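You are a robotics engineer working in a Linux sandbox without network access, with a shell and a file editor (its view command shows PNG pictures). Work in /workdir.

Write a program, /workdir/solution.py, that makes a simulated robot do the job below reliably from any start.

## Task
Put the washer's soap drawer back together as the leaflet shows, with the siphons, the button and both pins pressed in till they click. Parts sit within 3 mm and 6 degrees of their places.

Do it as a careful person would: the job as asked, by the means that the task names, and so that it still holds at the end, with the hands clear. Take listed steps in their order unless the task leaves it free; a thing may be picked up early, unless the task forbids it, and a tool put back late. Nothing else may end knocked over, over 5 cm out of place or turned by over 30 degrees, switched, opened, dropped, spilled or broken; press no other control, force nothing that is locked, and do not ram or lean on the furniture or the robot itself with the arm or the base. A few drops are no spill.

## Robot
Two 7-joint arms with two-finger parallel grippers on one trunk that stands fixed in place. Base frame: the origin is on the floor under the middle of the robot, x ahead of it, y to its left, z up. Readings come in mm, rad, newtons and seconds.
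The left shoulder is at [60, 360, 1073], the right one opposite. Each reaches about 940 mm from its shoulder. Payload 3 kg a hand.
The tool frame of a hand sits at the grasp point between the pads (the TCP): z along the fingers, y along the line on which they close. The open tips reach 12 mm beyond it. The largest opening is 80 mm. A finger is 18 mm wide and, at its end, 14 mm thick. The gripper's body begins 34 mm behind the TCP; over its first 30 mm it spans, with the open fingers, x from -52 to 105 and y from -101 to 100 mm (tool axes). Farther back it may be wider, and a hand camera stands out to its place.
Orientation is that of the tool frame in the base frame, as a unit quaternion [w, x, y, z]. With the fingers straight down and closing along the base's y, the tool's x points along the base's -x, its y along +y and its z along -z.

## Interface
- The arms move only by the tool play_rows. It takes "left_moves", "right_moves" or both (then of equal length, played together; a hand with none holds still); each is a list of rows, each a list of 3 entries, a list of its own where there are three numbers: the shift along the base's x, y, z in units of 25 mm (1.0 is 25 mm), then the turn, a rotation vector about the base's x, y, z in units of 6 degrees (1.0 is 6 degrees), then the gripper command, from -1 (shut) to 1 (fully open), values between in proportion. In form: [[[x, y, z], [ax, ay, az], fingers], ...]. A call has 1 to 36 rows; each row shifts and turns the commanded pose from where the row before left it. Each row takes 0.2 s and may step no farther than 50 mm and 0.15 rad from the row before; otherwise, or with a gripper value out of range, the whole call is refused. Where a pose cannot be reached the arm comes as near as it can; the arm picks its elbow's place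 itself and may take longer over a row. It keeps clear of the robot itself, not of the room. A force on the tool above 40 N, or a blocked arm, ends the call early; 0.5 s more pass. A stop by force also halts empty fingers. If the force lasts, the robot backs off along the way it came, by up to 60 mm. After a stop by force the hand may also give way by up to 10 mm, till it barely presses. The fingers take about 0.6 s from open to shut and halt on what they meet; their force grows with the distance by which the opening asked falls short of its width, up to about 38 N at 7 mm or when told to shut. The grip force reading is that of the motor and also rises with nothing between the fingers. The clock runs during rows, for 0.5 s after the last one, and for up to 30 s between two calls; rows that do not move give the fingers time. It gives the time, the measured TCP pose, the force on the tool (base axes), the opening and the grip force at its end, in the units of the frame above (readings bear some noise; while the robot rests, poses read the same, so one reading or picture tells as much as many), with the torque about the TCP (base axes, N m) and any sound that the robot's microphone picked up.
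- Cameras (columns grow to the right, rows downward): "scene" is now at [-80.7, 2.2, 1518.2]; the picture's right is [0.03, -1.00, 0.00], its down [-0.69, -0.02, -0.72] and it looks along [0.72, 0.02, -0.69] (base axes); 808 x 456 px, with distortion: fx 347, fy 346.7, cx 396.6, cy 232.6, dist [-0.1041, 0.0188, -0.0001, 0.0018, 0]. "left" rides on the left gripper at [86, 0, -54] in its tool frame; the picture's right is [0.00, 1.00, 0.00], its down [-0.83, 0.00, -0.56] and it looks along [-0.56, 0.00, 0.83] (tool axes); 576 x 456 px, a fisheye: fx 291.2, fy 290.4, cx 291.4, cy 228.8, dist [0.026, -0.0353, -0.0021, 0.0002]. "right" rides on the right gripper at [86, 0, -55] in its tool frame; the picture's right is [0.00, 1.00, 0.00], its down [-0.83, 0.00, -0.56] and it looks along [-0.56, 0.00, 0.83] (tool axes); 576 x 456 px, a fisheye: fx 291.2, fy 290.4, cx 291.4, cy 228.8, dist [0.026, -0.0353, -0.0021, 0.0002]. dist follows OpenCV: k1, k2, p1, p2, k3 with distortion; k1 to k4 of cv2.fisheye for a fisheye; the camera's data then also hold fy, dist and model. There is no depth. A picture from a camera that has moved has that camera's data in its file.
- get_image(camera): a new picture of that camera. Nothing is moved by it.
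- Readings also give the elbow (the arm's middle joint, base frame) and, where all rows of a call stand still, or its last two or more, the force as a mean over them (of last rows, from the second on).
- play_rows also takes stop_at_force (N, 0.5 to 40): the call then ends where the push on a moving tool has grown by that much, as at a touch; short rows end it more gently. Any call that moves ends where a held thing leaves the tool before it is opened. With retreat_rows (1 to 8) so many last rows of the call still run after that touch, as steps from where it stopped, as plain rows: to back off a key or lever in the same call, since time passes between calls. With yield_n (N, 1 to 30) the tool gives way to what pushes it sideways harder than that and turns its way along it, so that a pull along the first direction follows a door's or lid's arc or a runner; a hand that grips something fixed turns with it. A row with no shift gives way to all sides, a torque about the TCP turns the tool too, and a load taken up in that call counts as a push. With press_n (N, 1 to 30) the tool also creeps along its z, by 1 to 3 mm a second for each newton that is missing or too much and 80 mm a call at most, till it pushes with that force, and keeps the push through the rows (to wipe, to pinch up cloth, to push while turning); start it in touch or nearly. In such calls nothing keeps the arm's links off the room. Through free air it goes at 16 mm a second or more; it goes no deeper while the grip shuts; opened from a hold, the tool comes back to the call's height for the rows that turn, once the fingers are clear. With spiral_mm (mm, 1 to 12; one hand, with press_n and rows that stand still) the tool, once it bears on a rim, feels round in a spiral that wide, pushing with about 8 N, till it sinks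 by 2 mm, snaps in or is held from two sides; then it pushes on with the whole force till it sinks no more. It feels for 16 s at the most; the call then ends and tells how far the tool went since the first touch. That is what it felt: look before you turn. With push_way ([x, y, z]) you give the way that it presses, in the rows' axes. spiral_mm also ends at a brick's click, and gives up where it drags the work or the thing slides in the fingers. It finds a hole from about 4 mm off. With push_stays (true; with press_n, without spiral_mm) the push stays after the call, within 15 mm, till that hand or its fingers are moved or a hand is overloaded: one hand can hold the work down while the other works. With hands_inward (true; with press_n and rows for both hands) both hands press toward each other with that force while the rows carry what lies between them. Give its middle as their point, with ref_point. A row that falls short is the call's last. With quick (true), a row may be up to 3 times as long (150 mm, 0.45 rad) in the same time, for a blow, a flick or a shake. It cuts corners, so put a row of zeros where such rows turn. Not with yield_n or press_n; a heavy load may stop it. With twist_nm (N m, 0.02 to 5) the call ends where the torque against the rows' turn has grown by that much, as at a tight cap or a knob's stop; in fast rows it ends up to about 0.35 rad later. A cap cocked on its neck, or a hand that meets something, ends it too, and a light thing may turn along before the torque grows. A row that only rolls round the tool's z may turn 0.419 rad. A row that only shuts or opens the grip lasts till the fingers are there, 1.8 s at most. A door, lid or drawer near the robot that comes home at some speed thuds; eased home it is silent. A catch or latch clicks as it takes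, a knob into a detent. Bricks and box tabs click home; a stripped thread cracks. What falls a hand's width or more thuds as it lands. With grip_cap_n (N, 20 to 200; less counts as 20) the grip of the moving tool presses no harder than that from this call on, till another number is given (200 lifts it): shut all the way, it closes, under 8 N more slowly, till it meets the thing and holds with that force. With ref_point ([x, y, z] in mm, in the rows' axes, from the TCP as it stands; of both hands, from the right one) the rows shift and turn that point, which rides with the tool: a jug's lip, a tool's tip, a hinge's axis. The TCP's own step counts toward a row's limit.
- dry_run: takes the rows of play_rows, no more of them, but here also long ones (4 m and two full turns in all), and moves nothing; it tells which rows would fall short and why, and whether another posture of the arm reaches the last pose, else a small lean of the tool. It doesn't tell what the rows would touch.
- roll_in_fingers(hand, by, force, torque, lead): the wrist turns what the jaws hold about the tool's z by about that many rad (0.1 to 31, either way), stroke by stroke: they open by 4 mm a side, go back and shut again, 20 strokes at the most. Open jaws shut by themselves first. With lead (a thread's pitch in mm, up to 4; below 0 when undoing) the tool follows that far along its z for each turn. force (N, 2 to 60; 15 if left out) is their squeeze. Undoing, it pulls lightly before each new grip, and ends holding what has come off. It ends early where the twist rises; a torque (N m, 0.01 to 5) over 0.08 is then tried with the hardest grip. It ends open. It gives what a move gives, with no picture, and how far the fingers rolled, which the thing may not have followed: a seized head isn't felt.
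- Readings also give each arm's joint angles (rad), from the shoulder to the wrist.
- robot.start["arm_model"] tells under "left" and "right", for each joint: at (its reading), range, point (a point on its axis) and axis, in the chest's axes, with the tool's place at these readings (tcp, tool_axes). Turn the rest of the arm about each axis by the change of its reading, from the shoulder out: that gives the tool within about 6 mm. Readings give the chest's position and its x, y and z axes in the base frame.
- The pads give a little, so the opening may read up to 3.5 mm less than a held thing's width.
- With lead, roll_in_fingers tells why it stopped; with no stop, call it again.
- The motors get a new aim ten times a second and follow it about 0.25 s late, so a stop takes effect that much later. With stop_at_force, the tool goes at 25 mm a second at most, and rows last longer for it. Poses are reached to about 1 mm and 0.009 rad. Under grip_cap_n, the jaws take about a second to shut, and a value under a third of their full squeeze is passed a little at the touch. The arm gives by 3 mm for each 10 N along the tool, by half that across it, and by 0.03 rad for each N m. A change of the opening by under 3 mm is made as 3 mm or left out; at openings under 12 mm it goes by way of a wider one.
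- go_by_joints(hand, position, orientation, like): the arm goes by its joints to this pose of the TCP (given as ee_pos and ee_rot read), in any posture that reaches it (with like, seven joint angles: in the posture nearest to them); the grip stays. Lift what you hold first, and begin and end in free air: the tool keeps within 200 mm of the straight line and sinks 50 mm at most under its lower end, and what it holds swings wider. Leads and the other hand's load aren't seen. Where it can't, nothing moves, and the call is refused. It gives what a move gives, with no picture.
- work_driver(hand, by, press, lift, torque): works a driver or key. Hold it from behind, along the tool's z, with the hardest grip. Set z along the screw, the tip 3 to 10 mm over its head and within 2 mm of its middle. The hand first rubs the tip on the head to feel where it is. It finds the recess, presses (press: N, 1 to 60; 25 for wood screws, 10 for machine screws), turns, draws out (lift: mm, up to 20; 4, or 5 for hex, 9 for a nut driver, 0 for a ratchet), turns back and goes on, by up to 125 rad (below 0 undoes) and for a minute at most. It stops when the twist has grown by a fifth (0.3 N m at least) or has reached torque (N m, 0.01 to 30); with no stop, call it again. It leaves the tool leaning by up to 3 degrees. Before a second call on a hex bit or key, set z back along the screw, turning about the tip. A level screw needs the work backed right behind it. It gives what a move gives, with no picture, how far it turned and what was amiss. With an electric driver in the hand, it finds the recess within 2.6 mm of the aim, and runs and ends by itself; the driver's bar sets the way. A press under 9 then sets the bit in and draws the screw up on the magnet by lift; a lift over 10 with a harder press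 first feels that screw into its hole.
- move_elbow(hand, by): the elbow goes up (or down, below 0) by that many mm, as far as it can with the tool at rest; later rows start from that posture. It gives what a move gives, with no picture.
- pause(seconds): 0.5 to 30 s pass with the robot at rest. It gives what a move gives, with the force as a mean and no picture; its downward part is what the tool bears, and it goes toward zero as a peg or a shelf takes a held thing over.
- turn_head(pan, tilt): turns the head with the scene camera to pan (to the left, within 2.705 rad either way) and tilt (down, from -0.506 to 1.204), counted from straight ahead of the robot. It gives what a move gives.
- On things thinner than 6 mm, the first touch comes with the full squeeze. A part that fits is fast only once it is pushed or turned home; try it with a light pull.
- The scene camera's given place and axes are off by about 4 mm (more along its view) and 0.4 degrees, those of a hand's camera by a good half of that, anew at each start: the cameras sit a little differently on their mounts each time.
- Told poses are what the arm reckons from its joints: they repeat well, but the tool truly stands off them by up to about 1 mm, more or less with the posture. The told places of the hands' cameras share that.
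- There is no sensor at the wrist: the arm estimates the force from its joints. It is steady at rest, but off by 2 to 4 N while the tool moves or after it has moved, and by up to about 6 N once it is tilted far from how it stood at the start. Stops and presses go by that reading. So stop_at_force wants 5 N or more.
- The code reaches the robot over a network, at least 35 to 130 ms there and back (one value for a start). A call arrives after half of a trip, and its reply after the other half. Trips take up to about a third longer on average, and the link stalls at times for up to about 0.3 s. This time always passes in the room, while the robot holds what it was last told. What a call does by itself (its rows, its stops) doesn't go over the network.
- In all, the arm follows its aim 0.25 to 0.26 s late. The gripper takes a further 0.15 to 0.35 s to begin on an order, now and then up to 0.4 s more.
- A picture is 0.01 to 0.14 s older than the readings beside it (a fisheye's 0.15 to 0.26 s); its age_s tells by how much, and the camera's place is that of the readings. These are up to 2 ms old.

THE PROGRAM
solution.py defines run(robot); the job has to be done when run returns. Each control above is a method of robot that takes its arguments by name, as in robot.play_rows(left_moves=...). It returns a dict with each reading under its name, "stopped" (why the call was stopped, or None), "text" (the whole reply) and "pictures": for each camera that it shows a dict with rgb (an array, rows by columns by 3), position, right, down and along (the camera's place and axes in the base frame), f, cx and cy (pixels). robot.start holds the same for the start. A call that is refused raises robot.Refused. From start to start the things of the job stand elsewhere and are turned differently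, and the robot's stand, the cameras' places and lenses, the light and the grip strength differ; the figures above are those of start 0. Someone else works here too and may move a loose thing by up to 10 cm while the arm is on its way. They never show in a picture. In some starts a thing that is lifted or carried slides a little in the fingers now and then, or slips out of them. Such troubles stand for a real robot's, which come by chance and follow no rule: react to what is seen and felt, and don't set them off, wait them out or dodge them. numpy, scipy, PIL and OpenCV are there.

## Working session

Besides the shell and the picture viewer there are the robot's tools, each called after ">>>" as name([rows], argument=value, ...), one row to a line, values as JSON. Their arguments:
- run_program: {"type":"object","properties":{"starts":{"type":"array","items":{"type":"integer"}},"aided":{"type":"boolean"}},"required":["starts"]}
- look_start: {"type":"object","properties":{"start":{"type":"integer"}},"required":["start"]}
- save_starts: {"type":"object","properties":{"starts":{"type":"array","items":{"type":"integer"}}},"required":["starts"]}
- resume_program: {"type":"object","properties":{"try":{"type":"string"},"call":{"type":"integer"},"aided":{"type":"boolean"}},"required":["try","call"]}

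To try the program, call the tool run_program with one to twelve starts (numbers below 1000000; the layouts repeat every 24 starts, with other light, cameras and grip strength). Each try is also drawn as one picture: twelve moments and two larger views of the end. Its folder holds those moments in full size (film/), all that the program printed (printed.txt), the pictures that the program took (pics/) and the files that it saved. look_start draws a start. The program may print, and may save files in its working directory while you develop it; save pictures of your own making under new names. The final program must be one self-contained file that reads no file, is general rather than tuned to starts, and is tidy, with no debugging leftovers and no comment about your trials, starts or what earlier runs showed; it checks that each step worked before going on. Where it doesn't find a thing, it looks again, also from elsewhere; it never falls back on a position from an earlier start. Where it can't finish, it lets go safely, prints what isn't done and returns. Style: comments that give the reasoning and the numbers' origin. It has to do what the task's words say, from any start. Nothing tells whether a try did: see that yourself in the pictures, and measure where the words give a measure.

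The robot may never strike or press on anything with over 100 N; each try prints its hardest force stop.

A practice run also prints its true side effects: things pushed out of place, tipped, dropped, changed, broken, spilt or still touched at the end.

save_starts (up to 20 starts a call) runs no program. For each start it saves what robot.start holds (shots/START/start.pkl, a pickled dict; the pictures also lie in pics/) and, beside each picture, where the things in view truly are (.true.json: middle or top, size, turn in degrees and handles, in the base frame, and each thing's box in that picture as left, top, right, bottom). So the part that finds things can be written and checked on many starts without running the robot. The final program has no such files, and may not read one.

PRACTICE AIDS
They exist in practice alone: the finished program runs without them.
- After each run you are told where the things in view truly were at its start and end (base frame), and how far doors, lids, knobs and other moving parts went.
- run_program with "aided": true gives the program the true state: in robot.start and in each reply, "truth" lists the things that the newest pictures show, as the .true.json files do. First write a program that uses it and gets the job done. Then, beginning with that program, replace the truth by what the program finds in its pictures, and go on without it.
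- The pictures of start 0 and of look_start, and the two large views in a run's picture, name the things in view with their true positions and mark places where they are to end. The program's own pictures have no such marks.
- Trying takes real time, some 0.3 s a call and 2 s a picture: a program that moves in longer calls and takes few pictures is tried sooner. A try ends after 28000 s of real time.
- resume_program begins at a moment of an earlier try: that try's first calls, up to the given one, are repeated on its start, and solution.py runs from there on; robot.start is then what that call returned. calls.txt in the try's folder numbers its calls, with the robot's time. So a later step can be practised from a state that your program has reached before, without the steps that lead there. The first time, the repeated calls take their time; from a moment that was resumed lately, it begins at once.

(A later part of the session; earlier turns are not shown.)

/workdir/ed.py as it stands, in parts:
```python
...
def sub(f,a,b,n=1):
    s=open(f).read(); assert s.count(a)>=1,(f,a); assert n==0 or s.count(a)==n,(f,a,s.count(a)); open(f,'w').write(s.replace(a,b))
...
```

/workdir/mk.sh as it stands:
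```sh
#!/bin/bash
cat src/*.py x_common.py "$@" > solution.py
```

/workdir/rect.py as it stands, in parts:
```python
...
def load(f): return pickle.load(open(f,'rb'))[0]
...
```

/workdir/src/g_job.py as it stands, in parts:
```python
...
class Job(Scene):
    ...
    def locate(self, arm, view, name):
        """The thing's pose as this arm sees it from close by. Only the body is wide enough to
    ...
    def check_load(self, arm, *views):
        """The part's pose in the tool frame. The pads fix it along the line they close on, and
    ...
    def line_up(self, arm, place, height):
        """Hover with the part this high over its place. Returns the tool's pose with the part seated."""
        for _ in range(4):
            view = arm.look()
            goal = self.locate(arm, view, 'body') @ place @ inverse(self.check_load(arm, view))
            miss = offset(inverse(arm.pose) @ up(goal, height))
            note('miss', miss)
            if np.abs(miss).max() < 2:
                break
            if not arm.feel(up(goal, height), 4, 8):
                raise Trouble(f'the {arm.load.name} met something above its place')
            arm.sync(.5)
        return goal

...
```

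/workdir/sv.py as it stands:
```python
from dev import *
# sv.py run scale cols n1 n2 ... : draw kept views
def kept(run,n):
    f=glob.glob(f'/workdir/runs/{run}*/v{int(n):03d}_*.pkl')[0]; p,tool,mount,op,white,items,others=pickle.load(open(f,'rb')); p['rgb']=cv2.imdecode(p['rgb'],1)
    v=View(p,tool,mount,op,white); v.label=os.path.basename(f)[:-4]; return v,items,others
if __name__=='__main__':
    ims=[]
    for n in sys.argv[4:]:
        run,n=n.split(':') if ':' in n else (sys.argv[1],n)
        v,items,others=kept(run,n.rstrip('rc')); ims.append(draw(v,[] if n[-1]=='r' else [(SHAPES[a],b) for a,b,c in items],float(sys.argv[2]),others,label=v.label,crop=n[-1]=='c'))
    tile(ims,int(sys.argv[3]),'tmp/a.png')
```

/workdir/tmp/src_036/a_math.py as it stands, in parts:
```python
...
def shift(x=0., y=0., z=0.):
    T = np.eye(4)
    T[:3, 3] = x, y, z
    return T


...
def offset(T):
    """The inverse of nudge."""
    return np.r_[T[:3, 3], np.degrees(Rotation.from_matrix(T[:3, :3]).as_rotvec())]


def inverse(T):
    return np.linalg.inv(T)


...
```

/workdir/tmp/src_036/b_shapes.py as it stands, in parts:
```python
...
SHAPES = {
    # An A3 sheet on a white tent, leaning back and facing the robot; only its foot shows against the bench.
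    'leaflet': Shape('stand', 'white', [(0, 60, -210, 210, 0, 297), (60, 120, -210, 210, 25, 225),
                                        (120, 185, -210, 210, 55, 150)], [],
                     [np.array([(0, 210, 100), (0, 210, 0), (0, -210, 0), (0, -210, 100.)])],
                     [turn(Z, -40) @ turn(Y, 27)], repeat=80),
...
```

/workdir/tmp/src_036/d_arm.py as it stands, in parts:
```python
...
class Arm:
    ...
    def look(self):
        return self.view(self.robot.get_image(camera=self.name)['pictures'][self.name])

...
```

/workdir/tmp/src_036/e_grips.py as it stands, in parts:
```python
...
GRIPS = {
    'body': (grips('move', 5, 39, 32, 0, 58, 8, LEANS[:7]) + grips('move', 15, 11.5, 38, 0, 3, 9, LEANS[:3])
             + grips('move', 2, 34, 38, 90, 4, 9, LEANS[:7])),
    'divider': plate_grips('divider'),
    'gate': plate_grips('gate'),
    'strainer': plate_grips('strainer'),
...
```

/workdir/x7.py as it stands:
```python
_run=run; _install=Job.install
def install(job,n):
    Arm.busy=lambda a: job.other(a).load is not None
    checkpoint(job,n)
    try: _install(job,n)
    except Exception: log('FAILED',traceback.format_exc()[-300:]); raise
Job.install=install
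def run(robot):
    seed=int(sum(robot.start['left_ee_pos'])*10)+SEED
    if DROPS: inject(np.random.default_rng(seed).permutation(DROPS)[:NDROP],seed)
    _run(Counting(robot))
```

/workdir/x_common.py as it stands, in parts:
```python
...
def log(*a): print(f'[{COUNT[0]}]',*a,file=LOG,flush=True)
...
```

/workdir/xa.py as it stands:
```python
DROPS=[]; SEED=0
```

```bash
cd /workdir && cat > t65.py <<'E'
from sv import *
for run in sorted(glob.glob('runs/042*')):
    seen=set()
    for f in sorted(glob.glob(run+'/v*_load*.pkl'))[::-1]:
        n=int(os.path.basename(f)[1:4]); v,items,_=kept(run[5:],n); name,T,T0=items[0]
        if name in seen or name in('divider','strainer') or 'cup' in name: continue
        b=[x for k in(n-1,n-2) for x in glob.glob(f'{run}/v{k:03d}_body.pkl')]
        if not b: continue
        seen.add(name); B=pickle.load(open(b[0],'rb'))[5][0][1]
        print(run[5:],name,os.path.basename(f)[:4],'tool x in body',(inverse(B)@v.tool)[:3,0],'part in tool',offset(inverse(v.tool)@T@GRIPS[name][0].pose)[:5])
    os.system(f"grep '] tilt' {run}/log.txt | sed 's/  */ /g'")
E
python t65.py
```

```text
[179] tilt bleach siphon v046 0.87/107 [-0. -0.7 2.2 -0. 0.1 0. ]
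[258] tilt softener siphon v069 0.88/101 [ 1.4 0.2 0.2 -0. -0.7 0. ]
[390] tilt button v111 0.81/47 [-0.7 -0. -0.2 0. -0.7 -0. ]
[530] tilt first pin v155 0.67/46 [ 0.3 0.1 -0.2 0. 0.1 -0. ]
[643] AGAIN first pin v200 0.72 [535.4 -90.7 744.6] tilt 90 in body [ 89.8 212.3 4.6] true []
[665] tilt first pin v206 0.72/50 [-1.5 -0.1 0.4 0. 0.7 0. ]
[719] tilt second pin v215 0.70/46 [ 0.2 0.1 -0.4 -0. -0.5 0. ]
[190] tilt bleach siphon v046 0.93/96 [ 0.2 -0.2 0.2 0. 0.1 -0. ]
[265] tilt softener siphon v067 0.83/101 [ 0.7 0.1 0.7 -0. -0.4 0. ]
[398] tilt button v109 0.87/47 [-0.6 -0.1 -0.7 0. -0.6 -0. ]
[538] tilt first pin v153 0.57/44 [ 0.3 0. -0.1 -0. 0.1 -0. ]
[630] tilt second pin v182 0.61/44 [ 0.2 0. 0.2 -0. 1. 0. ]
[185] tilt bleach siphon v046 0.88/105 [ 0.1 0.5 1.5 -0. 0.3 -0. ]
[268] tilt softener siphon v071 0.78/105 [ 0.6 0.4 1.4 0. -0.6 -0. ]
[419] tilt button v117 0.84/51 [-0.5 0.6 1.3 -0. 0. -0. ]
[571] tilt first pin v163 0.70/46 [ 0.2 0.1 -0.2 0. 0.8 -0. ]
[657] tilt second pin v192 0.68/50 [-0.8 0.5 1.7 0. 0. 0. ]
[192] AGAIN bleach siphon v043 0.93 [520.8 7.4 750.5] tilt 87 in body [ 126.6 -187.2 10.5] true []
[212] tilt bleach siphon v049 0.92/102 [ 0.5 -0. -0.7 -0. -0.1 -0. ]
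[292] tilt softener siphon v070 0.86/101 [-0.3 0.1 -0.2 -0. -0.1 -0. ]
[443] tilt button v116 0.82/49 [ 0. 0.2 0.7 -0. -0.2 0. ]
[580] tilt first pin v158 0.67/42 [-0.6 -0. -0.5 -0. 0.4 -0. ]
[673] tilt second pin v191 0.63/43 [-0.3 0.2 -0.7 0. -0.3 -0. ]
042_start128 second pin v239 tool x in body [-1.  0. -0.] part in tool [ 0.   -0.   -0.46  0.   -0.  ]
042_start128 first pin v210 tool x in body [ 1. -0. -0.] part in tool [-0.   -0.    0.64  0.    0.  ]
042_start128 front v152 tool x in body [-0.    1.   -0.02] part in tool [-0.55  0.    0.28 -1.3  -0.35]
042_start128 button v131 tool x in body [ 1.  0. -0.] part in tool [-0.   -0.   -0.01 -0.    0.  ]
042_start128 cover v108 tool x in body [-0.   -0.98  0.17] part in tool [ -0.81  -0.03   0.65   0.12 -10.38]
042_start128 softener siphon v087 tool x in body [-0.01 -1.    0.  ] part in tool [ 0.   -0.    1.44  0.    0.  ]
042_start128 bleach siphon v066 tool x in body [0.01 1.   0.  ] part in tool [-0.   -0.    1.21 -0.    0.  ]
042_start128 gate v028 tool x in body [ 1.   -0.   -0.01] part in tool [-0.62  0.    0.47 -0.14  0.72]
042_start131 second pin v210 tool x in body [-1. -0. -0.] part in tool [-0.   -0.    0.02 -0.   -0.  ]
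042_start131 first pin v179 tool x in body [-1. -0.  0.] part in tool [-0.   -0.   -0.26  0.    0.  ]
042_start131 front v150 tool x in body [-0.   -1.   -0.01] part in tool [-0.64 -0.06  6.43  0.23  0.15]
042_start131 button v127 tool x in body [-1.    0.01 -0.  ] part in tool [ 0.    0.   -1.56  0.   -0.  ]
042_start131 cover v106 tool x in body [-0.   -1.   -0.01] part in tool [-0.15  0.03  0.45 -0.33 -0.11]
042_start131 softener siphon v087 tool x in body [ 0. -1.  0.] part in tool [0.   0.   2.76 0.   0.  ]
042_start131 bleach siphon v064 tool x in body [-0.  1.  0.] part in tool [-0.   -0.    0.44  0.   -0.  ]
042_start131 gate v028 tool x in body [-1.   -0.   -0.01] part in tool [-0.32 -0.    0.62  0.44 -0.15]
042_start134 second pin v212 tool x in body [ 1. -0.  0.] part in tool [0.  0.  0.1 0.  0. ]
042_start134 first pin v189 tool x in body [-1. -0.  0.] part in tool [ 0.   -0.    1.65  0.    0.  ]
042_start134 front v158 tool x in body [ 0. -1. -0.] part in tool [-0.31  0.02 -0.04 -0.07  0.24]
042_start134 button v137 tool x in body [1.   0.   0.01] part in tool [-0.   -0.   -1.38 -0.    0.  ]
042_start134 cover v112 tool x in body [ 0.   -1.   -0.01] part in tool [-0.85  0.01 -0.96 -0.25  0.36]
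042_start134 softener siphon v091 tool x in body [0. 1. 0.] part in tool [0.   0.   0.56 0.   0.  ]
042_start134 bleach siphon v068 tool x in body [-0.  1. -0.] part in tool [ 0.   -0.    1.19 -0.   -0.  ]
042_start134 gate v028 tool x in body [ 1.   -0.01 -0.  ] part in tool [-0.16 -0.   -0.47 -0.03  0.02]
042_start135 second pin v219 tool x in body [ 1. -0. -0.] part in tool [ 0.   -0.   -2.12 -0.   -0.  ]
042_start135 first pin v188 tool x in body [-1. -0.  0.] part in tool [ 0. -0. -2.  0.  0.]
042_start135 front v155 tool x in body [ 0.01  1.   -0.  ] part in tool [-0.18  0.15 -0.25 -0.36  0.11]
042_start135 button v136 tool x in body [-1. -0.  0.] part in tool [-0.    0.    0.18  0.   -0.  ]
042_start135 cover v111 tool x in body [ 0.01 -1.   -0.01] part in tool [-0.95 -0.01  6.97 -0.11  0.7 ]
042_start135 softener siphon v090 tool x in body [-0.01 -1.    0.  ] part in tool [-0.    0.    0.59  0.    0.  ]
042_start135 bleach siphon v067 tool x in body [ 0. -1.  0.] part in tool [0.   0.   0.28 0.   0.  ]
042_start135 gate v026 tool x in body [-1.   -0.01 -0.03] part in tool [-0.9  -0.    0.38 -2.63 -0.08]
```

```bash
cd /workdir && cat > t66.py <<'E'
from sv import *
import collections
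# body estimate with each part in hand, along the tool's x, against the estimate from the last view before
D=collections.defaultdict(list)
for run in sorted(glob.glob('runs/036*'))+sorted(glob.glob('runs/033*')):
    last=None; cur=None; seq=[]
    for f in sorted(glob.glob(run+'/v*_load*.pkl')):
        n=int(os.path.basename(f)[1:4]); b=glob.glob(f'{run}/v{n-1:03d}_body.pkl')
        if not b: continue
        p=pickle.load(open(b[0],'rb')); name=os.path.basename(f)[9:-4]
        if seq and seq[-1][0]==name: seq.pop()
        seq.append((name,p[5][0][1],p[1]))
    for (a,Ba,Ta),(b,Bb,Tb) in zip(seq,seq[1:]):
        d=(Bb-Ba)[:3,3]
        if np.linalg.norm(d)<6: D[a,b].append((d@Tb[:3,0],d@Ta[:3,0],d[2],Ta[:3,0]@Tb[:3,0]))
for k,v in D.items():
    v=np.array(v); 
    if len(v)>5: print(k,len(v),'along new x',np.median(v[:,0]).round(2),'along old x',np.median(v[:,1]).round(2),'dz',np.median(v[:,2]).round(2),'same side',(v[:,3]>.5).sum(),'opposite',(v[:,3]<-.5).sum(), 'opp along new',np.median(v[v[:,3]<-.5,0]).round(2) if (v[:,3]<-.5).any() else '')
E
python t66.py
```

```text
('divider', 'gate') 24 along new x 0.64 along old x 0.69 dz -0.1 same side 22 opposite 2 opp along new -1.02
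('gate', 'strainer') 24 along new x 0.63 along old x 0.66 dz 0.2 same side 22 opposite 2 opp along new -0.85
('strainer', 'bleachcup') 24 along new x -0.44 along old x 0.51 dz -0.18 same side 0 opposite 0 opp along new 
('bleachcup', 'softenercup') 24 along new x 0.32 along old x 0.38 dz 0.2 same side 20 opposite 4 opp along new -0.54
('softenercup', 'bleachsiphon') 24 along new x -0.0 along old x 0.01 dz 0.06 same side 20 opposite 4 opp along new -0.41
('bleachsiphon', 'softenersiphon') 24 along new x -0.21 along old x -0.16 dz -0.14 same side 23 opposite 1 opp along new -0.68
('softenersiphon', 'cover') 24 along new x -0.17 along old x -0.17 dz 0.09 same side 22 opposite 2 opp along new -0.1
('cover', 'button') 24 along new x 0.42 along old x -0.21 dz 0.16 same side 0 opposite 0 opp along new 
('button', 'front') 24 along new x -0.07 along old x -0.32 dz 0.21 same side 0 opposite 0 opp along new 
('front', 'firstpin') 24 along new x -1.0 along old x 0.45 dz -0.05 same side 0 opposite 0 opp along new 
('firstpin', 'secondpin') 22 along new x -0.1 along old x 0.1 dz 0.49 same side 17 opposite 5 opp along new -1.5
```

```bash
cd /workdir && for s in 134 128 131 135; do sed -n '/checkpoint bleach cup/,/checkpoint bleach siphon/p' runs/042_start$s/log.txt | grep "\] down" | sed 's/  */ /g'; done; python - <<'E'
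from ed import *
sub(G,'''        """Hover with the part this high over its place. Returns the tool's pose with the part seated."""
        for _ in range(4):
            view = arm.look()
            goal = self.locate(arm, view, 'body') @ place @ inverse(self.check_load(arm, view))
''','''        """Hover with the part this high over its place. Returns the tool's pose with the part seated.
        Measured by touch, the middle of its play lies a little aside from where the picture puts it."""
        aside = shift(x=-1.3 if SHAPES[arm.load.name].kind == 'cup' else .4)
        for _ in range(4):
            view = arm.look()
            goal = self.locate(arm, view, 'body') @ place @ inverse(self.check_load(arm, view)) @ aside
''')
E
cat src/f_plan.py; cat src/c_wiew_seek.py | head -150
```

```text
[139] down [ 0.1 0.3 54.4 -0.1 -0.1 -0.2] F [-0.4 -0.5 0.1] 8.9
[142] down [ 0.2 0.7 -0.6 -0.1 -0.1 -0.2] F [ 1.1 -0.1 0.5] 8.9
[159] down [ 0.1 0.1 53.6 -0.2 0.1 0.2] F [ 0.7 -0.2 -0.4] 8.9
[162] down [-0.3 0. 0.3 -0.2 0.1 0.2] F [-0.5 0.9 6.7] 8.9
[136] down [ 0.7 -0. 53.9 -0.2 0.1 -0.3] F [-0.4 0.7 0.2] 8.7
[139] down [-0. -0.4 -0.3 -0.1 0. -0.3] F [-0.4 0.8 4.2] 8.7
[156] down [ 0.1 0.1 54. 0.1 0. -0.4] F [ 0.2 -0.2 -0.3] 8.7
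[159] down [ 0.2 0.7 -0.1 -0. -0.1 -0.4] F [-0.3 -0.8 2.4] 8.7
[147] down [-0.6 -0. 53.9 -0.3 0. 0.1] F [-0.2 -1.1 1.2] 8.7
[150] down [-0.3 0. 0. 0.2 0. 0.1] F [-2.2 -1.4 3.8] 8.7
[167] down [ 0.4 0.3 54.1 -0. 0.2 -0.1] F [-0.3 0.4 -0.3] 8.7
[170] down [-0.4 -0. 0.6 -0.1 -0.2 0.2] F [-3. 0.9 5.7] 8.7
[145] down [-0.5 -0.1 54.4 -0.2 -0. -0.1] F [-0.1 -1.2 0.9] 8.9
[148] down [-0.4 -0. 0.6 -0.1 -0. 0.1] F [-0.4 -0.4 4.3] 8.9
[165] down [-0.1 -0.4 54.5 -0.3 -0.1 -0.2] F [-0.3 -1.7 0.3] 8.9
[168] down [-0.3 -0.3 0.5 -0.1 -0.1 -0.2] F [-2. -1.1 5.2] 8.9
# ------------------------------------------------------------------ planning

# What a hand holds: the part, the grip and the part's pose in the tool frame.
Load = namedtuple('Load', 'name grip pose')
# An arm and a grip to take a thing with.
Way = namedtuple('Way', 'arm grip')
# How a part changes hands: the giver's tool pose, the taker's grip and the turn about the part's axis to it.
Meeting = namedtuple('Meeting', 'tool grip roll')
# How a thing gets to another place on the bench.
Move = namedtuple('Move', 'name arm grip goal')


def can_hold(arm, tools, opening, terrain, spare=0.):
    """True for tool poses that point down, are within reach and leave hand and wrist clear."""
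    ok = tools[:, 2, 2] < -.7
    if ok.any():
        ok[ok] = within_reach(arm.side, tools[ok], spare)
        ok[ok] = terrain.gap(tools[ok], hand_skin(round(opening))) > 0
        ok[ok] = terrain.above(wrist_skin(arm.side, tools[ok])).min(1) > 0
    return ok


def distance_to(box, frames, points):
    """For each level frame the least distance, seen from above, from the points to a box in it."""
    local = (points[None, :, :2] - frames[:, None, :2, 3]) @ frames[:, :2, :2]
    return np.linalg.norm(local - np.clip(local, box[:2, 0], box[:2, 1]), axis=-1).min(1)


def bounds(points):
    return np.c_[points.min(0), points.max(0)]


class Scene:
    """What is known of the things, and the choice of grips and places."""

    def __init__(self, arms):
        self.arms = arms
        self.at = {}        # poses of the things on the bench
        self.seated = {}    # poses of the fitted parts in the body's frame
        self.loose = set()  # those of them that have not clicked yet
        self.missing = {}   # where to look for the things whose pose is not known
        self.misses = []    # the tool poses of picks that failed
        self.area = None    # the bench, as far as things were seen to stand on it

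    def pose(self, name):
        return self.at['body'] @ self.seated[name] if name in self.seated else self.at[name]

    def standing(self, *but):
        """The names of the things that are not in a hand."""
        carried = self.holder and self.holder.load.name == 'body'
        return [n for n in [*self.at, *self.seated]
                if n not in but and not (carried and (n == 'body' or n in self.seated))]

    def solids(self, *but):
        return [(SHAPES[n].boxes, self.pose(n)) for n in self.standing(*but)]

    def walls(self, *but):
        return [(SHAPES[n].walls, self.pose(n)) for n in self.standing(*but)]

    @property
    def holder(self):
        return next((arm for arm in self.arms if arm.load), None)

    def other(self, arm):
        return self.arms[self.arms[0] is arm]

    def put(self, name, pose):
        """Note a thing's place, without the height error of the arm that saw it if it stands as usual."""
        self.missing.pop(name, None)
        self.at[name] = pose
        if not self.astray(name):
            self.at[name] = self.lowered(name)

    def lowered(self, name):
        return SHAPES[name].grounded(self.at[name], BENCH + 6 * (SHAPES[name].kind == 'plate'))

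    def astray(self, name):
        """True unless the part is on the bench, or a plate in the block, and the usual way up."""
        T = self.at[name]
        return name in SEATS and (angle(T[2, :3], SHAPES[name].rests[0][2, :3]) > 5
                                  or apart(T, self.lowered(name)) > 2.5)

    def footprint(self, name):
        """Points round the thing's outline as seen from above."""
        hull = cv2.convexHull(apply(self.at[name], SHAPES[name].points)[:, :2].astype(np.float32))[:, 0]
        return along_line(np.c_[np.vstack([hull, hull[:1]]), np.zeros(len(hull) + 1)], 8)[0]

    def spots(self, name, now, step, twist):
        """Poses all over the bench for a thing lying as it does at now, and how far each keeps
        from the rim of the known area."""
        shape = SHAPES[name]
        grid = [np.arange(lo, hi, step) for lo, hi in self.area[:2]]
        turns = [turn(Z, t) @ shift(*-apply(now, shape.middle)[:2]) @ now for t in np.arange(0, 360, twist)]
        poses = (np.array([shift(*p) for p in itertools.product(*grid)])[:, None] @ turns).reshape(-1, 4, 4)
        p = corners(bounds(shape.points)) @ poses[:, :2, :3].transpose(0, 2, 1) + poses[:, None, :2, 3]
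        inside = np.minimum(p - self.area[:2, 0], self.area[:2, 1] - p).min((1, 2))
        return poses[inside > 10], inside[inside > 10]

    def roomy_spots(self, name, now, keep_clear=None):
        """The free ones among the spots, those with most room round them and near to now first."""
        shape = SHAPES[name]
        poses, inside = self.spots(name, now, 25, 30)
        level = shift(*-apply(now, shape.middle)[:2]) @ now
        outline, frames = bounds(apply(level, shape.points)), poses @ inverse(level)
        room = distance_to(outline, frames, np.vstack([self.footprint(n) for n in self.at if n != name]))
        ok = (room > 15) & (Terrain(self.solids(name)).gap(poses, shape.middle[None]) > 0)
        if keep_clear is not None:
            ok &= distance_to(outline, frames, keep_clear) > 25
        cost = (np.linalg.norm(frames[:, :2, 3] - apply(now, shape.middle)[:2], axis=1) / 8
                - np.minimum(room, 90) - np.minimum(inside, 50))
        return poses[ok][np.argsort(cost[ok])]

    def seat_choices(self, name, arm, grip, terrain):
        """The poses in the body in which this arm can fit the part with this grip."""
        poses = np.array(SEATS[name].poses)
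        goals = self.at['body'] @ poses
        return poses[can_hold(arm, goals @ grip.pose, grip.width + 6, terrain)
                     & (terrain.gap(goals, skin(SHAPES[name].boxes)) > -1)]

    def seat_terrain(self, name, *but):
        return Terrain(self.solids('body', name, *self.seated, *but))

    def setters(self, name, *but):
        """The arms and grips that can fit the part."""
        terrain = self.seat_terrain(name, *but)
        return [Way(arm, grip) for grip in GRIPS[name] if grip.use == 'seat' for arm in self.arms
                if len(self.seat_choices(name, arm, grip, terrain))]

    def ways(self, name, *but):
        """Every way to pick the part up that ends in its seat, wherever it may lie."""
        direct = self.setters(name, *but)
        return direct + [Way(arm, grip) for grip in GRIPS[name] if grip.use == 'pass'
                         for arm in self.arms if any(way.arm is not arm for way in direct)]

    def untried_first(self, name, ways):
        """A grip counts as tried if one near it, closing on the same line, has failed. Twice is enough."""
        tools = [self.at[name] @ way.grip.entry for way in ways]
        misses = [sum(apart(tool, T) < 15 and abs(tool[:3, 1] @ T[:3, 1]) > .9 for T in self.misses) for tool in tools]
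        return [ways[i] for i in np.argsort(misses, kind='stable') if misses[i] < 2]

    def way(self, name):
        """The plainest way from where the part lies, or None."""
        if self.astray(name):
            return self.way_from_anywhere(name)
        terrain = Terrain(self.solids(name))
        for way in self.untried_first(name, self.ways(name)):
            if can_hold(way.arm, self.at[name][None] @ way.grip.entry, way.grip.opening, terrain)[0]:
                return way

    def open_ways(self, name, ways=None, *but):
        """Yields those of the ways, by default of all pinches, that can get at a part that fell."""
        terrain, T = Terrain(self.walls(name, *but), 2), self.at[name]
        if ways is None:
            ways = [Way(arm, grip) for grip in pinches(SHAPES[name], T) for arm in self.arms]
        for arm, grip in self.untried_first(name, ways):
            if can_hold(arm, np.array([drawn_back(T @ grip.entry, mm) for mm in (0, 15, 30)]),
                        grip.opening, terrain).all():
                yield Way(arm, grip)

    def way_from_anywhere(self, name):
        """For a part that fell: the grip that fits it, else one that the other hand can take it
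        from, else any by which it can be laid down in the open."""
        setters = self.setters(name)
        passing = (way for way in self.open_ways(name)
                   if self.meeting(way.arm, Load(name, way.grip, inverse(way.grip.pose)), setters))
        return next(itertools.chain(self.open_ways(name, setters), passing, self.open_ways(name)), None)

    def meeting(self, giver, load, setters):
        """How the other hand can take the load with a grip that fits it, or None. A lying peg is
        best taken across the giver's grip, for then the two pairs of pads square it both ways."""
        grips = [way.grip for way in setters if way.arm is not giver and np.allclose(way.grip.entry, way.grip.pose)]
        for roll in [turn(Z, t) for t in ((90, 0, 45, 135) if SHAPES[load.name].kind == 'peg' else (0,))]:
            for lean in sorted({abs(grip.lean) for grip in grips}):
                found = [(cost, Meeting(tool, grip, roll)) for grip in grips if abs(grip.lean) == lean
                         and hands_clear(load.grip, grip, load.pose @ roll @ grip.pose)
                         for cost, tool in self.meeting_place(giver, load.pose @ roll @ grip.pose)]
                if found:
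                    return min(found, key=lambda f: f[0])[1]

    def meeting_place(self, giver, taken):
        """Yields the cost and pose of the giver's tool, if there is one, that lets the other tool
        stand at taken in its frame: each wrist on its own side, low over a free part of the bench."""
        backs = np.array([-250 * Z, apply(taken, -250 * Z)])
        left = giver.side * unit(backs[0] - backs[1])
        ahead = unit(np.cross(left, backs.mean(0) + 1))
        frame = np.eye(4)
        frame[:3, :3] = ahead, left, np.cross(ahead, left)
        terrain = Terrain(self.solids(), 15)
        places = np.array(list(itertools.product(range(420, 681, 20), range(-240, 241, 30), range(820, 971, 25))))
        below = places[:, 2] - terrain.above(places[:, None] + circle(0, 0, 0, 40, 12)).min(1)
        cost = (places[:, 2] + 3 * below + 3 * np.maximum(0, self.area[0, 0] + 90 - places[:, 0])
                + np.abs(places[:, 1]) / 8 + np.linalg.norm(places - giver.aim[:3, 3], axis=1) / 6)
        turns = [turn(Y, t) @ frame for t in range(0, 360, 30)]
        turns = [R for R in turns if max(R[2, 2], (R @ taken)[2, 2]) < .2]
        tools = np.array([shift(*p) for p in places])[:, None] @ turns
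        tools, cost = tools.reshape(-1, 4, 4), np.repeat(cost, len(turns))
        ok = np.ones(len(tools), bool)
        for side, poses in ((giver.side, tools), (-giver.side, tools @ taken),
                            (-giver.side, tools @ drawn_back(taken, 100))):
            ok &= within_reach(side, poses, 20)
            cost = cost + 200 * poses[:, 2, 2] + 10 * np.abs(posture(side, poses).q7 + .8)
        stances = np.array([drawn_back(T, mm) for T in (np.eye(4), taken) for mm in (0, 50, 100)])   # coming and going
        for i in np.flatnonzero(ok)[np.argsort(cost[ok])]:
            wrists = np.vstack([wrist_skin(giver.side, tools[i]), wrist_skin(-giver.side, tools[i] @ taken)])
            if min(terrain.gap(tools[i] @ stances, hand_skin(30)).min(), terrain.above(wrists).min()) > 15:
                yield cost[i], tools[i]
                return

    def detour(self, arm, goal, clear):
        """Up to two stops, turned as the goal is, that take a small part round the body and not across
        it. The bays are deeper than the fingers are long, so a part must not fall into one, nor off
        the bench: a row over either counts tenfold. clear tells the poses that have room."""
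        if not arm.load or SHAPES[arm.load.name].kind not in ('plate', 'cup', 'peg'):
            return []
        middle, body = apply(arm.load.pose, SHAPES[arm.load.name].middle), self.at['body']
        ring = apply(body, along_line(window(-170, 180, -125, 125, 0), 50)[0])
        stops = np.array([shift(*(p - apply(goal, middle))[:2]) @ goal for p in ring])
        stops = [goal, *stops[within_reach(arm.side, stops, 10) & clear(stops)]]

        def cost(A, B):
            path = np.linspace(apply(A, middle), apply(B, middle), 20)
            over = (np.abs(apply(inverse(body), path)) < BODY + 30)[:, :2].all(1)
            at_edge = ramp(path[:, 0] - self.area[0, 0], 90, -30)   # a part that falls may bounce some 100 mm
            return max(apart(A, B) / 35, twisted(A, B) / 8) * (1 + 9 * np.maximum(over, at_edge).mean())

        first, last = np.array([(cost(arm.aim, T), cost(T, goal)) for T in stops]).T
        between = np.array([[cost(A, B) + (A is not B) for B in stops] for A in stops])
        i, j = np.unravel_index(np.argmin(first[:, None] + between + last), between.shape)
        return [stops[k] for k in dict.fromkeys((i, j)) if k]

    def lifts(self, name, *but):
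        """The arms and grips that can lift the thing where it lies."""
        terrain = Terrain(self.solids(name, *but))
        return [way for way in self.untried_first(name, [Way(arm, grip) for grip in GRIPS[name] for arm in self.arms])
                if can_hold(way.arm, self.at[name][None] @ way.grip.entry, way.grip.opening, terrain)[0]]

    def carries(self, name, poses, *but, pinch=False):
        """Moves to those of the poses that one grip can both start from and end at, in their order."""
        terrain = Terrain(self.solids(name, *but))
        lifts = list(itertools.islice(self.open_ways(name) if pinch else self.lifts(name, *but), 12))
        for i in range(0, len(poses) if lifts else 0, 40):
            for arm, grip in lifts:
                ok = can_hold(arm, up(poses[i:i + 40] @ grip.pose, 3 * pinch), grip.opening, terrain, 10)
                if ok.any():
                    yield Move(name, arm, grip, poses[i + ok.argmax()])

    def move_aside(self, name, keep_clear=None, pinch=False):
        """A move to a roomy place from which the part can go on to its seat, or None. With
        keep_clear, getting off those points is enough."""
        poses, terrain = self.roomy_spots(name, self.at[name], keep_clear), Terrain(self.solids(name))
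        onward = np.zeros(len(poses), bool)
        for way in self.ways(name):
            if np.allclose(way.grip.entry, way.grip.pose) and not way.grip.lean:
                onward[~onward] = can_hold(way.arm, poses[~onward] @ way.grip.pose, way.grip.opening + 10, terrain, 30)
        move = next(self.carries(name, poses[onward], pinch=pinch), None)
        return move if move or keep_clear is None else next(self.carries(name, poses), None)

    def body_costs(self, poses, spare):
        """For each pose of the body, about how many extra moves the parts' reach would call for."""
        cost = np.zeros(len(poses))
        for name in SEATS.keys() & self.at.keys():
            kind, place = SHAPES[name].kind, self.at[name][:2, 3]
            fits = {arm: np.any([within_reach(arm.side, poses @ pose @ grip.pose, spare) for pose in SEATS[name].poses
                                 for grip in GRIPS[name][:2 // len(SEATS[name].poses)]], 0) for arm in self.arms}
            lifters = {a for a in self.arms if a.side * place[1] >= 0 or np.hypot(*place - (60, 360 * a.side)) < 770}
            setters = [a for a in self.arms if (lifters - {a} if kind == 'peg' else a in lifters)]
            cost += np.where(np.any([fits[a] for a in setters], 0), 0,
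                             np.where(np.any(list(fits.values()), 0) & (kind != 'plate'), 1.5, 100))
        return cost

    def body_moves(self, shun=None):
        """The moves that bring the body to a place where the hands can fit all that is left; none
        if it stands well, unless it is to make room for the part shun. A move counts 1, and a
        thing that stands close part of one."""
        now = self.at['body']
        poses = self.spots('body', now, 20, 15)[0]
        poses = np.vstack([now[None], poses[(np.abs(poses[:, 1, 3]) < 260) & (poses[:, 0, 3] < 780)]])
        shifts = np.linalg.norm((poses - now)[:, :3, 3], axis=1)
        cost = self.body_costs(poses, 25) + 1 + shifts / 500 + 100 * (shifts < 30) * bool(shun)
        cost[0] = 100 if shun else self.body_costs(now[None], 5)[0]
        least, blocks = np.r_[4, np.full(len(poses) - 1, 15)], {}
        for name in self.at.keys() - {'body'}:
            kind = SHAPES[name].kind
            length = 147 if kind == 'stand' or 'pin' in name else 122   # these are still there when the front is on
            gap = distance_to(np.array([(-115, length), (-70, 70)]), poses, self.footprint(name))
            blocks[name] = gap < least
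            cost += np.where(blocks[name], 100 if kind in ('stand', 'plate') else 1.5,
                             .6 * ramp(gap, 100 if kind == 'peg' else 45, 15))
            cost += 5 * ramp(gap, 110, 15) * (name == shun)
        for i in np.argsort(cost)[:150]:
            if cost[i] > 99:
                break
            if i == 0:
                return []
            blockers = [n for n in sorted(blocks) if blocks[n][i]]
            last = next(self.carries('body', poses[i:i + 1], *blockers), None)
            if last:
                trial, moves = copy.copy(self), []
                for name in blockers:
                    moves.append(trial.move_aside(name, apply(poses[i], skin([[(-125, 150), (-80, 80), (0, 1)]], 15))))
                    trial.at = {**trial.at, name: moves[-1].goal} if moves[-1] else trial.at
                if all(moves):
                    return moves + [last]
        raise Stuck('no place was found for the body that both hands can work at')

    def freeing_moves(self, name):
        """Moves that should open a way for a part that has none: its own, a neighbour's or the body's."""
        astray, seatable = self.astray(name), self.ways(name)
        if not astray and seatable and (move := self.move_aside(name)):
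            return [move]
        places = [apply(T, SHAPES[name].middle) for T in (self.at[name], self.at['body'] @ SEATS[name].poses[0])]
        places = places[:1] if astray else places
        around = np.vstack([p + circle(0, 0, 0, r) for p in places for r in (1, 50, 100)])
        movable = [n for n in self.at if n in GRIPS and n != name and SHAPES[n].kind != 'plate'
                   and distance_to(np.zeros((2, 2)), np.array([shift(*p) for p in places]),
                                   self.footprint(n)).min() < 200]
        movable.sort(key=lambda n: n == 'body')
        body_in_way = not seatable
        for group in [*itertools.combinations(movable, 1), *itertools.combinations(movable, 2)]:
            gone = [*group, *(self.seated if 'body' in group else ())]
            lifts = self.open_ways(name, None, *gone) if astray else self.ways(name, *gone) and self.lifts(name, *gone)
            if way := next(iter(lifts), None):
                tool = self.at[name] @ way.grip.entry
                room = np.vstack([around, apply(tool, hand_skin(80)[::12]), wrist_skin(way.arm.side, tool)[0, ::3]])
                for other in group:
                    if other != 'body' and (move := self.move_aside(other, room[room[:, 2] < BENCH + 100])):
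                        return [move]
                if 'body' in group:
                    body_in_way = True
                    break
        inside = (np.abs(apply(inverse(self.at['body']), places[0])) < BODY)[:2].all()
        if body_in_way and not inside:
            return self.body_moves(name)
        if not astray and (move := self.move_aside(name, pinch=True)):
            return [move]
        raise Stuck(f'the {name} lies where the fingers cannot get at it')

# ------------------------------------------------- a part that lies anyhow

@functools.lru_cache(None)
def surface(shape, count):
    """Points spread evenly over a shape, their outward normals and the area that each stands for."""
    hulls = [ConvexHull(piece) for piece in shape.solid]
    triangles = np.vstack([hull.points[hull.simplices] for hull in hulls])
    total = np.cumsum(areas(triangles))
    i = np.searchsorted(total, (np.arange(count) + .5) * total[-1] / count)
    points = np.einsum('ij,ijk->ik', np.random.default_rng(0).dirichlet((1, 1, 1), count), triangles[i])
    normals = np.vstack([hull.equations[:, :3] for hull in hulls])[i]
    free = np.all([((points + .1 * normals) @ h.equations[:, :3].T + h.equations[:, 3]).max(1) > 0 for h in hulls], 0)
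    return points[free], normals[free], total[-1] / count


def areas(triangles):
    return np.linalg.norm(cross(triangles[:, 1] - triangles[:, 0], triangles[:, 2] - triangles[:, 0]), axis=1) / 2


def witness(view, colour, others, alike):
    """A function that tells what the view says of points: 1 if it shows the colour there, -1 if
    not, 0 if they are hidden or in front of one of the things alike, which have that colour too."""
    pixels = np.stack(np.meshgrid(*(np.arange(0, n, 2) for n in view.size)), -1)
    rays = view.rays(pixels.reshape(-1, 2))
    reach = lambda things, grow: np.min([np.full(len(rays), np.inf)] + [
        first_hit(view.eye, rays, T, boxes, grow) for boxes, T in things], 0).reshape(pixels.shape[:2])
    depth = reach([(hand_boxes(view.opening)[:8], view.tool), *others], 0)
    says = (2 * view.colour(colour)[::2, ::2] - 1) * view.inside(pixels) * (reach(alike, 2) >= depth)

    def ask(points):
        cells = np.clip(view.project(points) / 2 + .5, 0, np.subtract(says.shape[::-1], 1)).astype(int)
        at = cells[..., 1], cells[..., 0]
        return says[at] * (np.linalg.norm(points - view.eye, axis=-1) < depth[at])
    return ask


def likely_poses(views, shape, others, alike, near, radius):
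    """Yields poses of any tilt in which the shape covers most of its colour and least of anything
    else. Round each lump of space that shows the colour from all sides, random poses climb uphill."""
    rng, ground = np.random.default_rng(0), Terrain(others, 2)
    witnesses = [witness(view, shape.colour, others, alike) for view in views]
    points, normals, _ = surface(shape, 400)
    points = points - shape.middle

    def worth(turns, places):
        R = turns.as_matrix().transpose(0, 2, 1)
        p, n = points @ R + places[:, None], normals @ R
        total = -len(views) * ramp(ground.above(p), -2, -8)
        for view, ask in zip(views, witnesses):   # a point counts by its area in the picture
            back = (view.eye - p) / 250
            total = total + ask(p) * np.maximum(0, dot(n, back)) / dot(back, back) ** 1.5
        return total.sum(1)

    cell = np.arange(-radius, radius, 4)
    grid = np.stack(np.meshgrid(near[0] + cell, near[1] + cell, BENCH + np.arange(2, 110, 4)), -1)
    votes = np.array([ask(grid) for ask in witnesses])
    lumps = np.maximum(0, votes.sum(0) + 2 * np.minimum(0, votes.min(0)) - 1) * (ground.above(grid) > 0)
    blurred = lambda size: ndimage.gaussian_filter(lumps, size * min(shape.radius, 40) / 4)
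    peaks = blurred(.3) - blurred(.9)
    # Most steps keep the same face up; now and then one tries another.
    quarters = Rotation.concatenate([Rotation.identity(100), Rotation.create_group('O')])
    for _ in range(3):
        gaps = np.linalg.norm(grid - grid.reshape(-1, 3)[peaks.argmax()], axis=-1)
        weight = (lumps * (gaps < shape.radius)).ravel()
        if peaks.max() <= 0 or not weight.any():
            return
        turns = Rotation.random(1500, random_state=rng)
        places = (rng.choice(grid.reshape(-1, 3), 1500, p=weight / weight.sum())
                  + rng.normal(0, shape.radius / 8, (1500, 3)))
        scores = worth(turns, places)
        for size in np.geomspace(1, .08, 24):
            kept = np.repeat(np.argsort(-scores)[:int(15 + 85 * size)], 10)   # each stays, and tries nine steps
            steps = rng.normal(0, size, (len(kept), 6)) * (rng.random((len(kept), 6)) < .5)
            hops = rng.integers(0, len(quarters), len(kept))
            steps[::10], hops[::10] = 0, 0
            turns = turns[kept] * Rotation.from_rotvec(.4 * steps[:, 3:]) * quarters[hops]
            places = places[kept] + min(shape.radius / 4, 10) * steps[:, :3]
            scores = worth(turns, places)
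            best = scores.reshape(-1, 10).argmax(1) + np.arange(0, len(kept), 10)
            turns, places, scores = turns[best], places[best], scores[best]
        poses = []
        for i in np.argsort(-scores):
            T = nudge(np.r_[places[i], np.degrees(turns[i].as_rotvec())]) @ shift(*-shape.middle)
            if scores[i] > .8 * scores.max() and all(mismatch(shape, T, other) > 4 for other in poses):
                poses.append(T)
        yield poses[:4]
        peaks[gaps < 1.5 * shape.radius] = 0


def mismatch(shape, A, B):
    """How far the shape at A sticks out of itself at B; 0 for poses that look the same."""
    return np.linalg.norm(apply(A, shape.points)[:, None] - apply(B, shape.points), axis=-1).min(1).max()


def flat_on_bench(shape, T):
    """The pose with a face of the shape's hull on the bench if T lies within 5 degrees and 3 mm of it."""
    hull = ConvexHull(shape.points)
    normals = hull.equations[:, :3] @ T[:3, :3].T
    size = areas(hull.points[hull.simplices]) * (angle(normals, -Z) < 5)
    flat = about(apply(T, shape.middle), turn(swing(normals[size.argmax()], -Z), 1.)) @ T
    if size.max() > 5 and apart(flat, shape.grounded(flat, BENCH)) < 3:
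        return shape.grounded(flat, BENCH)


def mouth(cup):
    """The inner edge of a cup's rim."""
    return Shape('mouth', cup.colour, cup.walls, [], [window(-28, 28, -22, 22, 44)])


def mouth_shows(views, cup, T, others):
    """A cup's outline is the same either way up. Above 0 if its mouth shows at T."""
    total = 0
    for view in views:
        points, pixels, normals, _ = visible_edges(view, mouth(cup), T, others)
        if len(points):
            total += np.sum((find_edges(view, cup.colour, pixels, normals, 1.5, True)[1] > .1) - .35)
    return total


def sunk_at(views, shape, T, others):
    """The fit of a part that may sit in a bay or slot at T, or None. It goes by edges alone, for
    the part may stand against its own colour, and of a peg only the head shows. Over half of the
    outline is found if it is there, a quarter at most if not."""
    peg = shape.kind == 'peg'
    if peg:
        shape = copy.copy(shape)
        shape.pieces = shape.pieces[1:]
    result = fit(views, shape, T, others, (2, 3, 3 if peg else .5, .1, .5, 2), T, reach=3, plain=True)
    if result.count <= 15:   # the bay's walls may hide all of a cup's outline
        return sunk_at(views, mouth(shape), T, others) if shape.kind == 'cup' else None
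    return result if result.rough > .4 else None


def handle_shows(views, front, T, others):
    """The front's outline, too, is much the same either way round. Above 0 if its grey handle shows at T."""
    handle = Shape('handle', 'bright', [front.boxes[2].ravel()])
    return -contrast(views, handle, T, [*others, (front.boxes[:1], T)])[0]


def seek(views, shape, others, alike, near, radius):
    """Look for a part that may lie on anything, at any tilt."""
    def settled(T, reach=3):
        result = fit(views, shape, T, others, (5, 5, 5, 8, 8, 8), reach=reach)
        flat = flat_on_bench(shape, result.pose)
        if flat is not None:
            result = fit(views, shape, flat, others, reach=2)
        found = rated(views, shape, result, others)
        through_bench = apply(found.pose, np.vstack(shape.solid))[:, 2].min() < BENCH - 5
        return found._replace(score=found.score / (1 + through_bench))
```

```bash
cd /workdir && cp -r src tmp/src_043 && ./mk.sh xa.py x7.py
```

```text
(no output)
```

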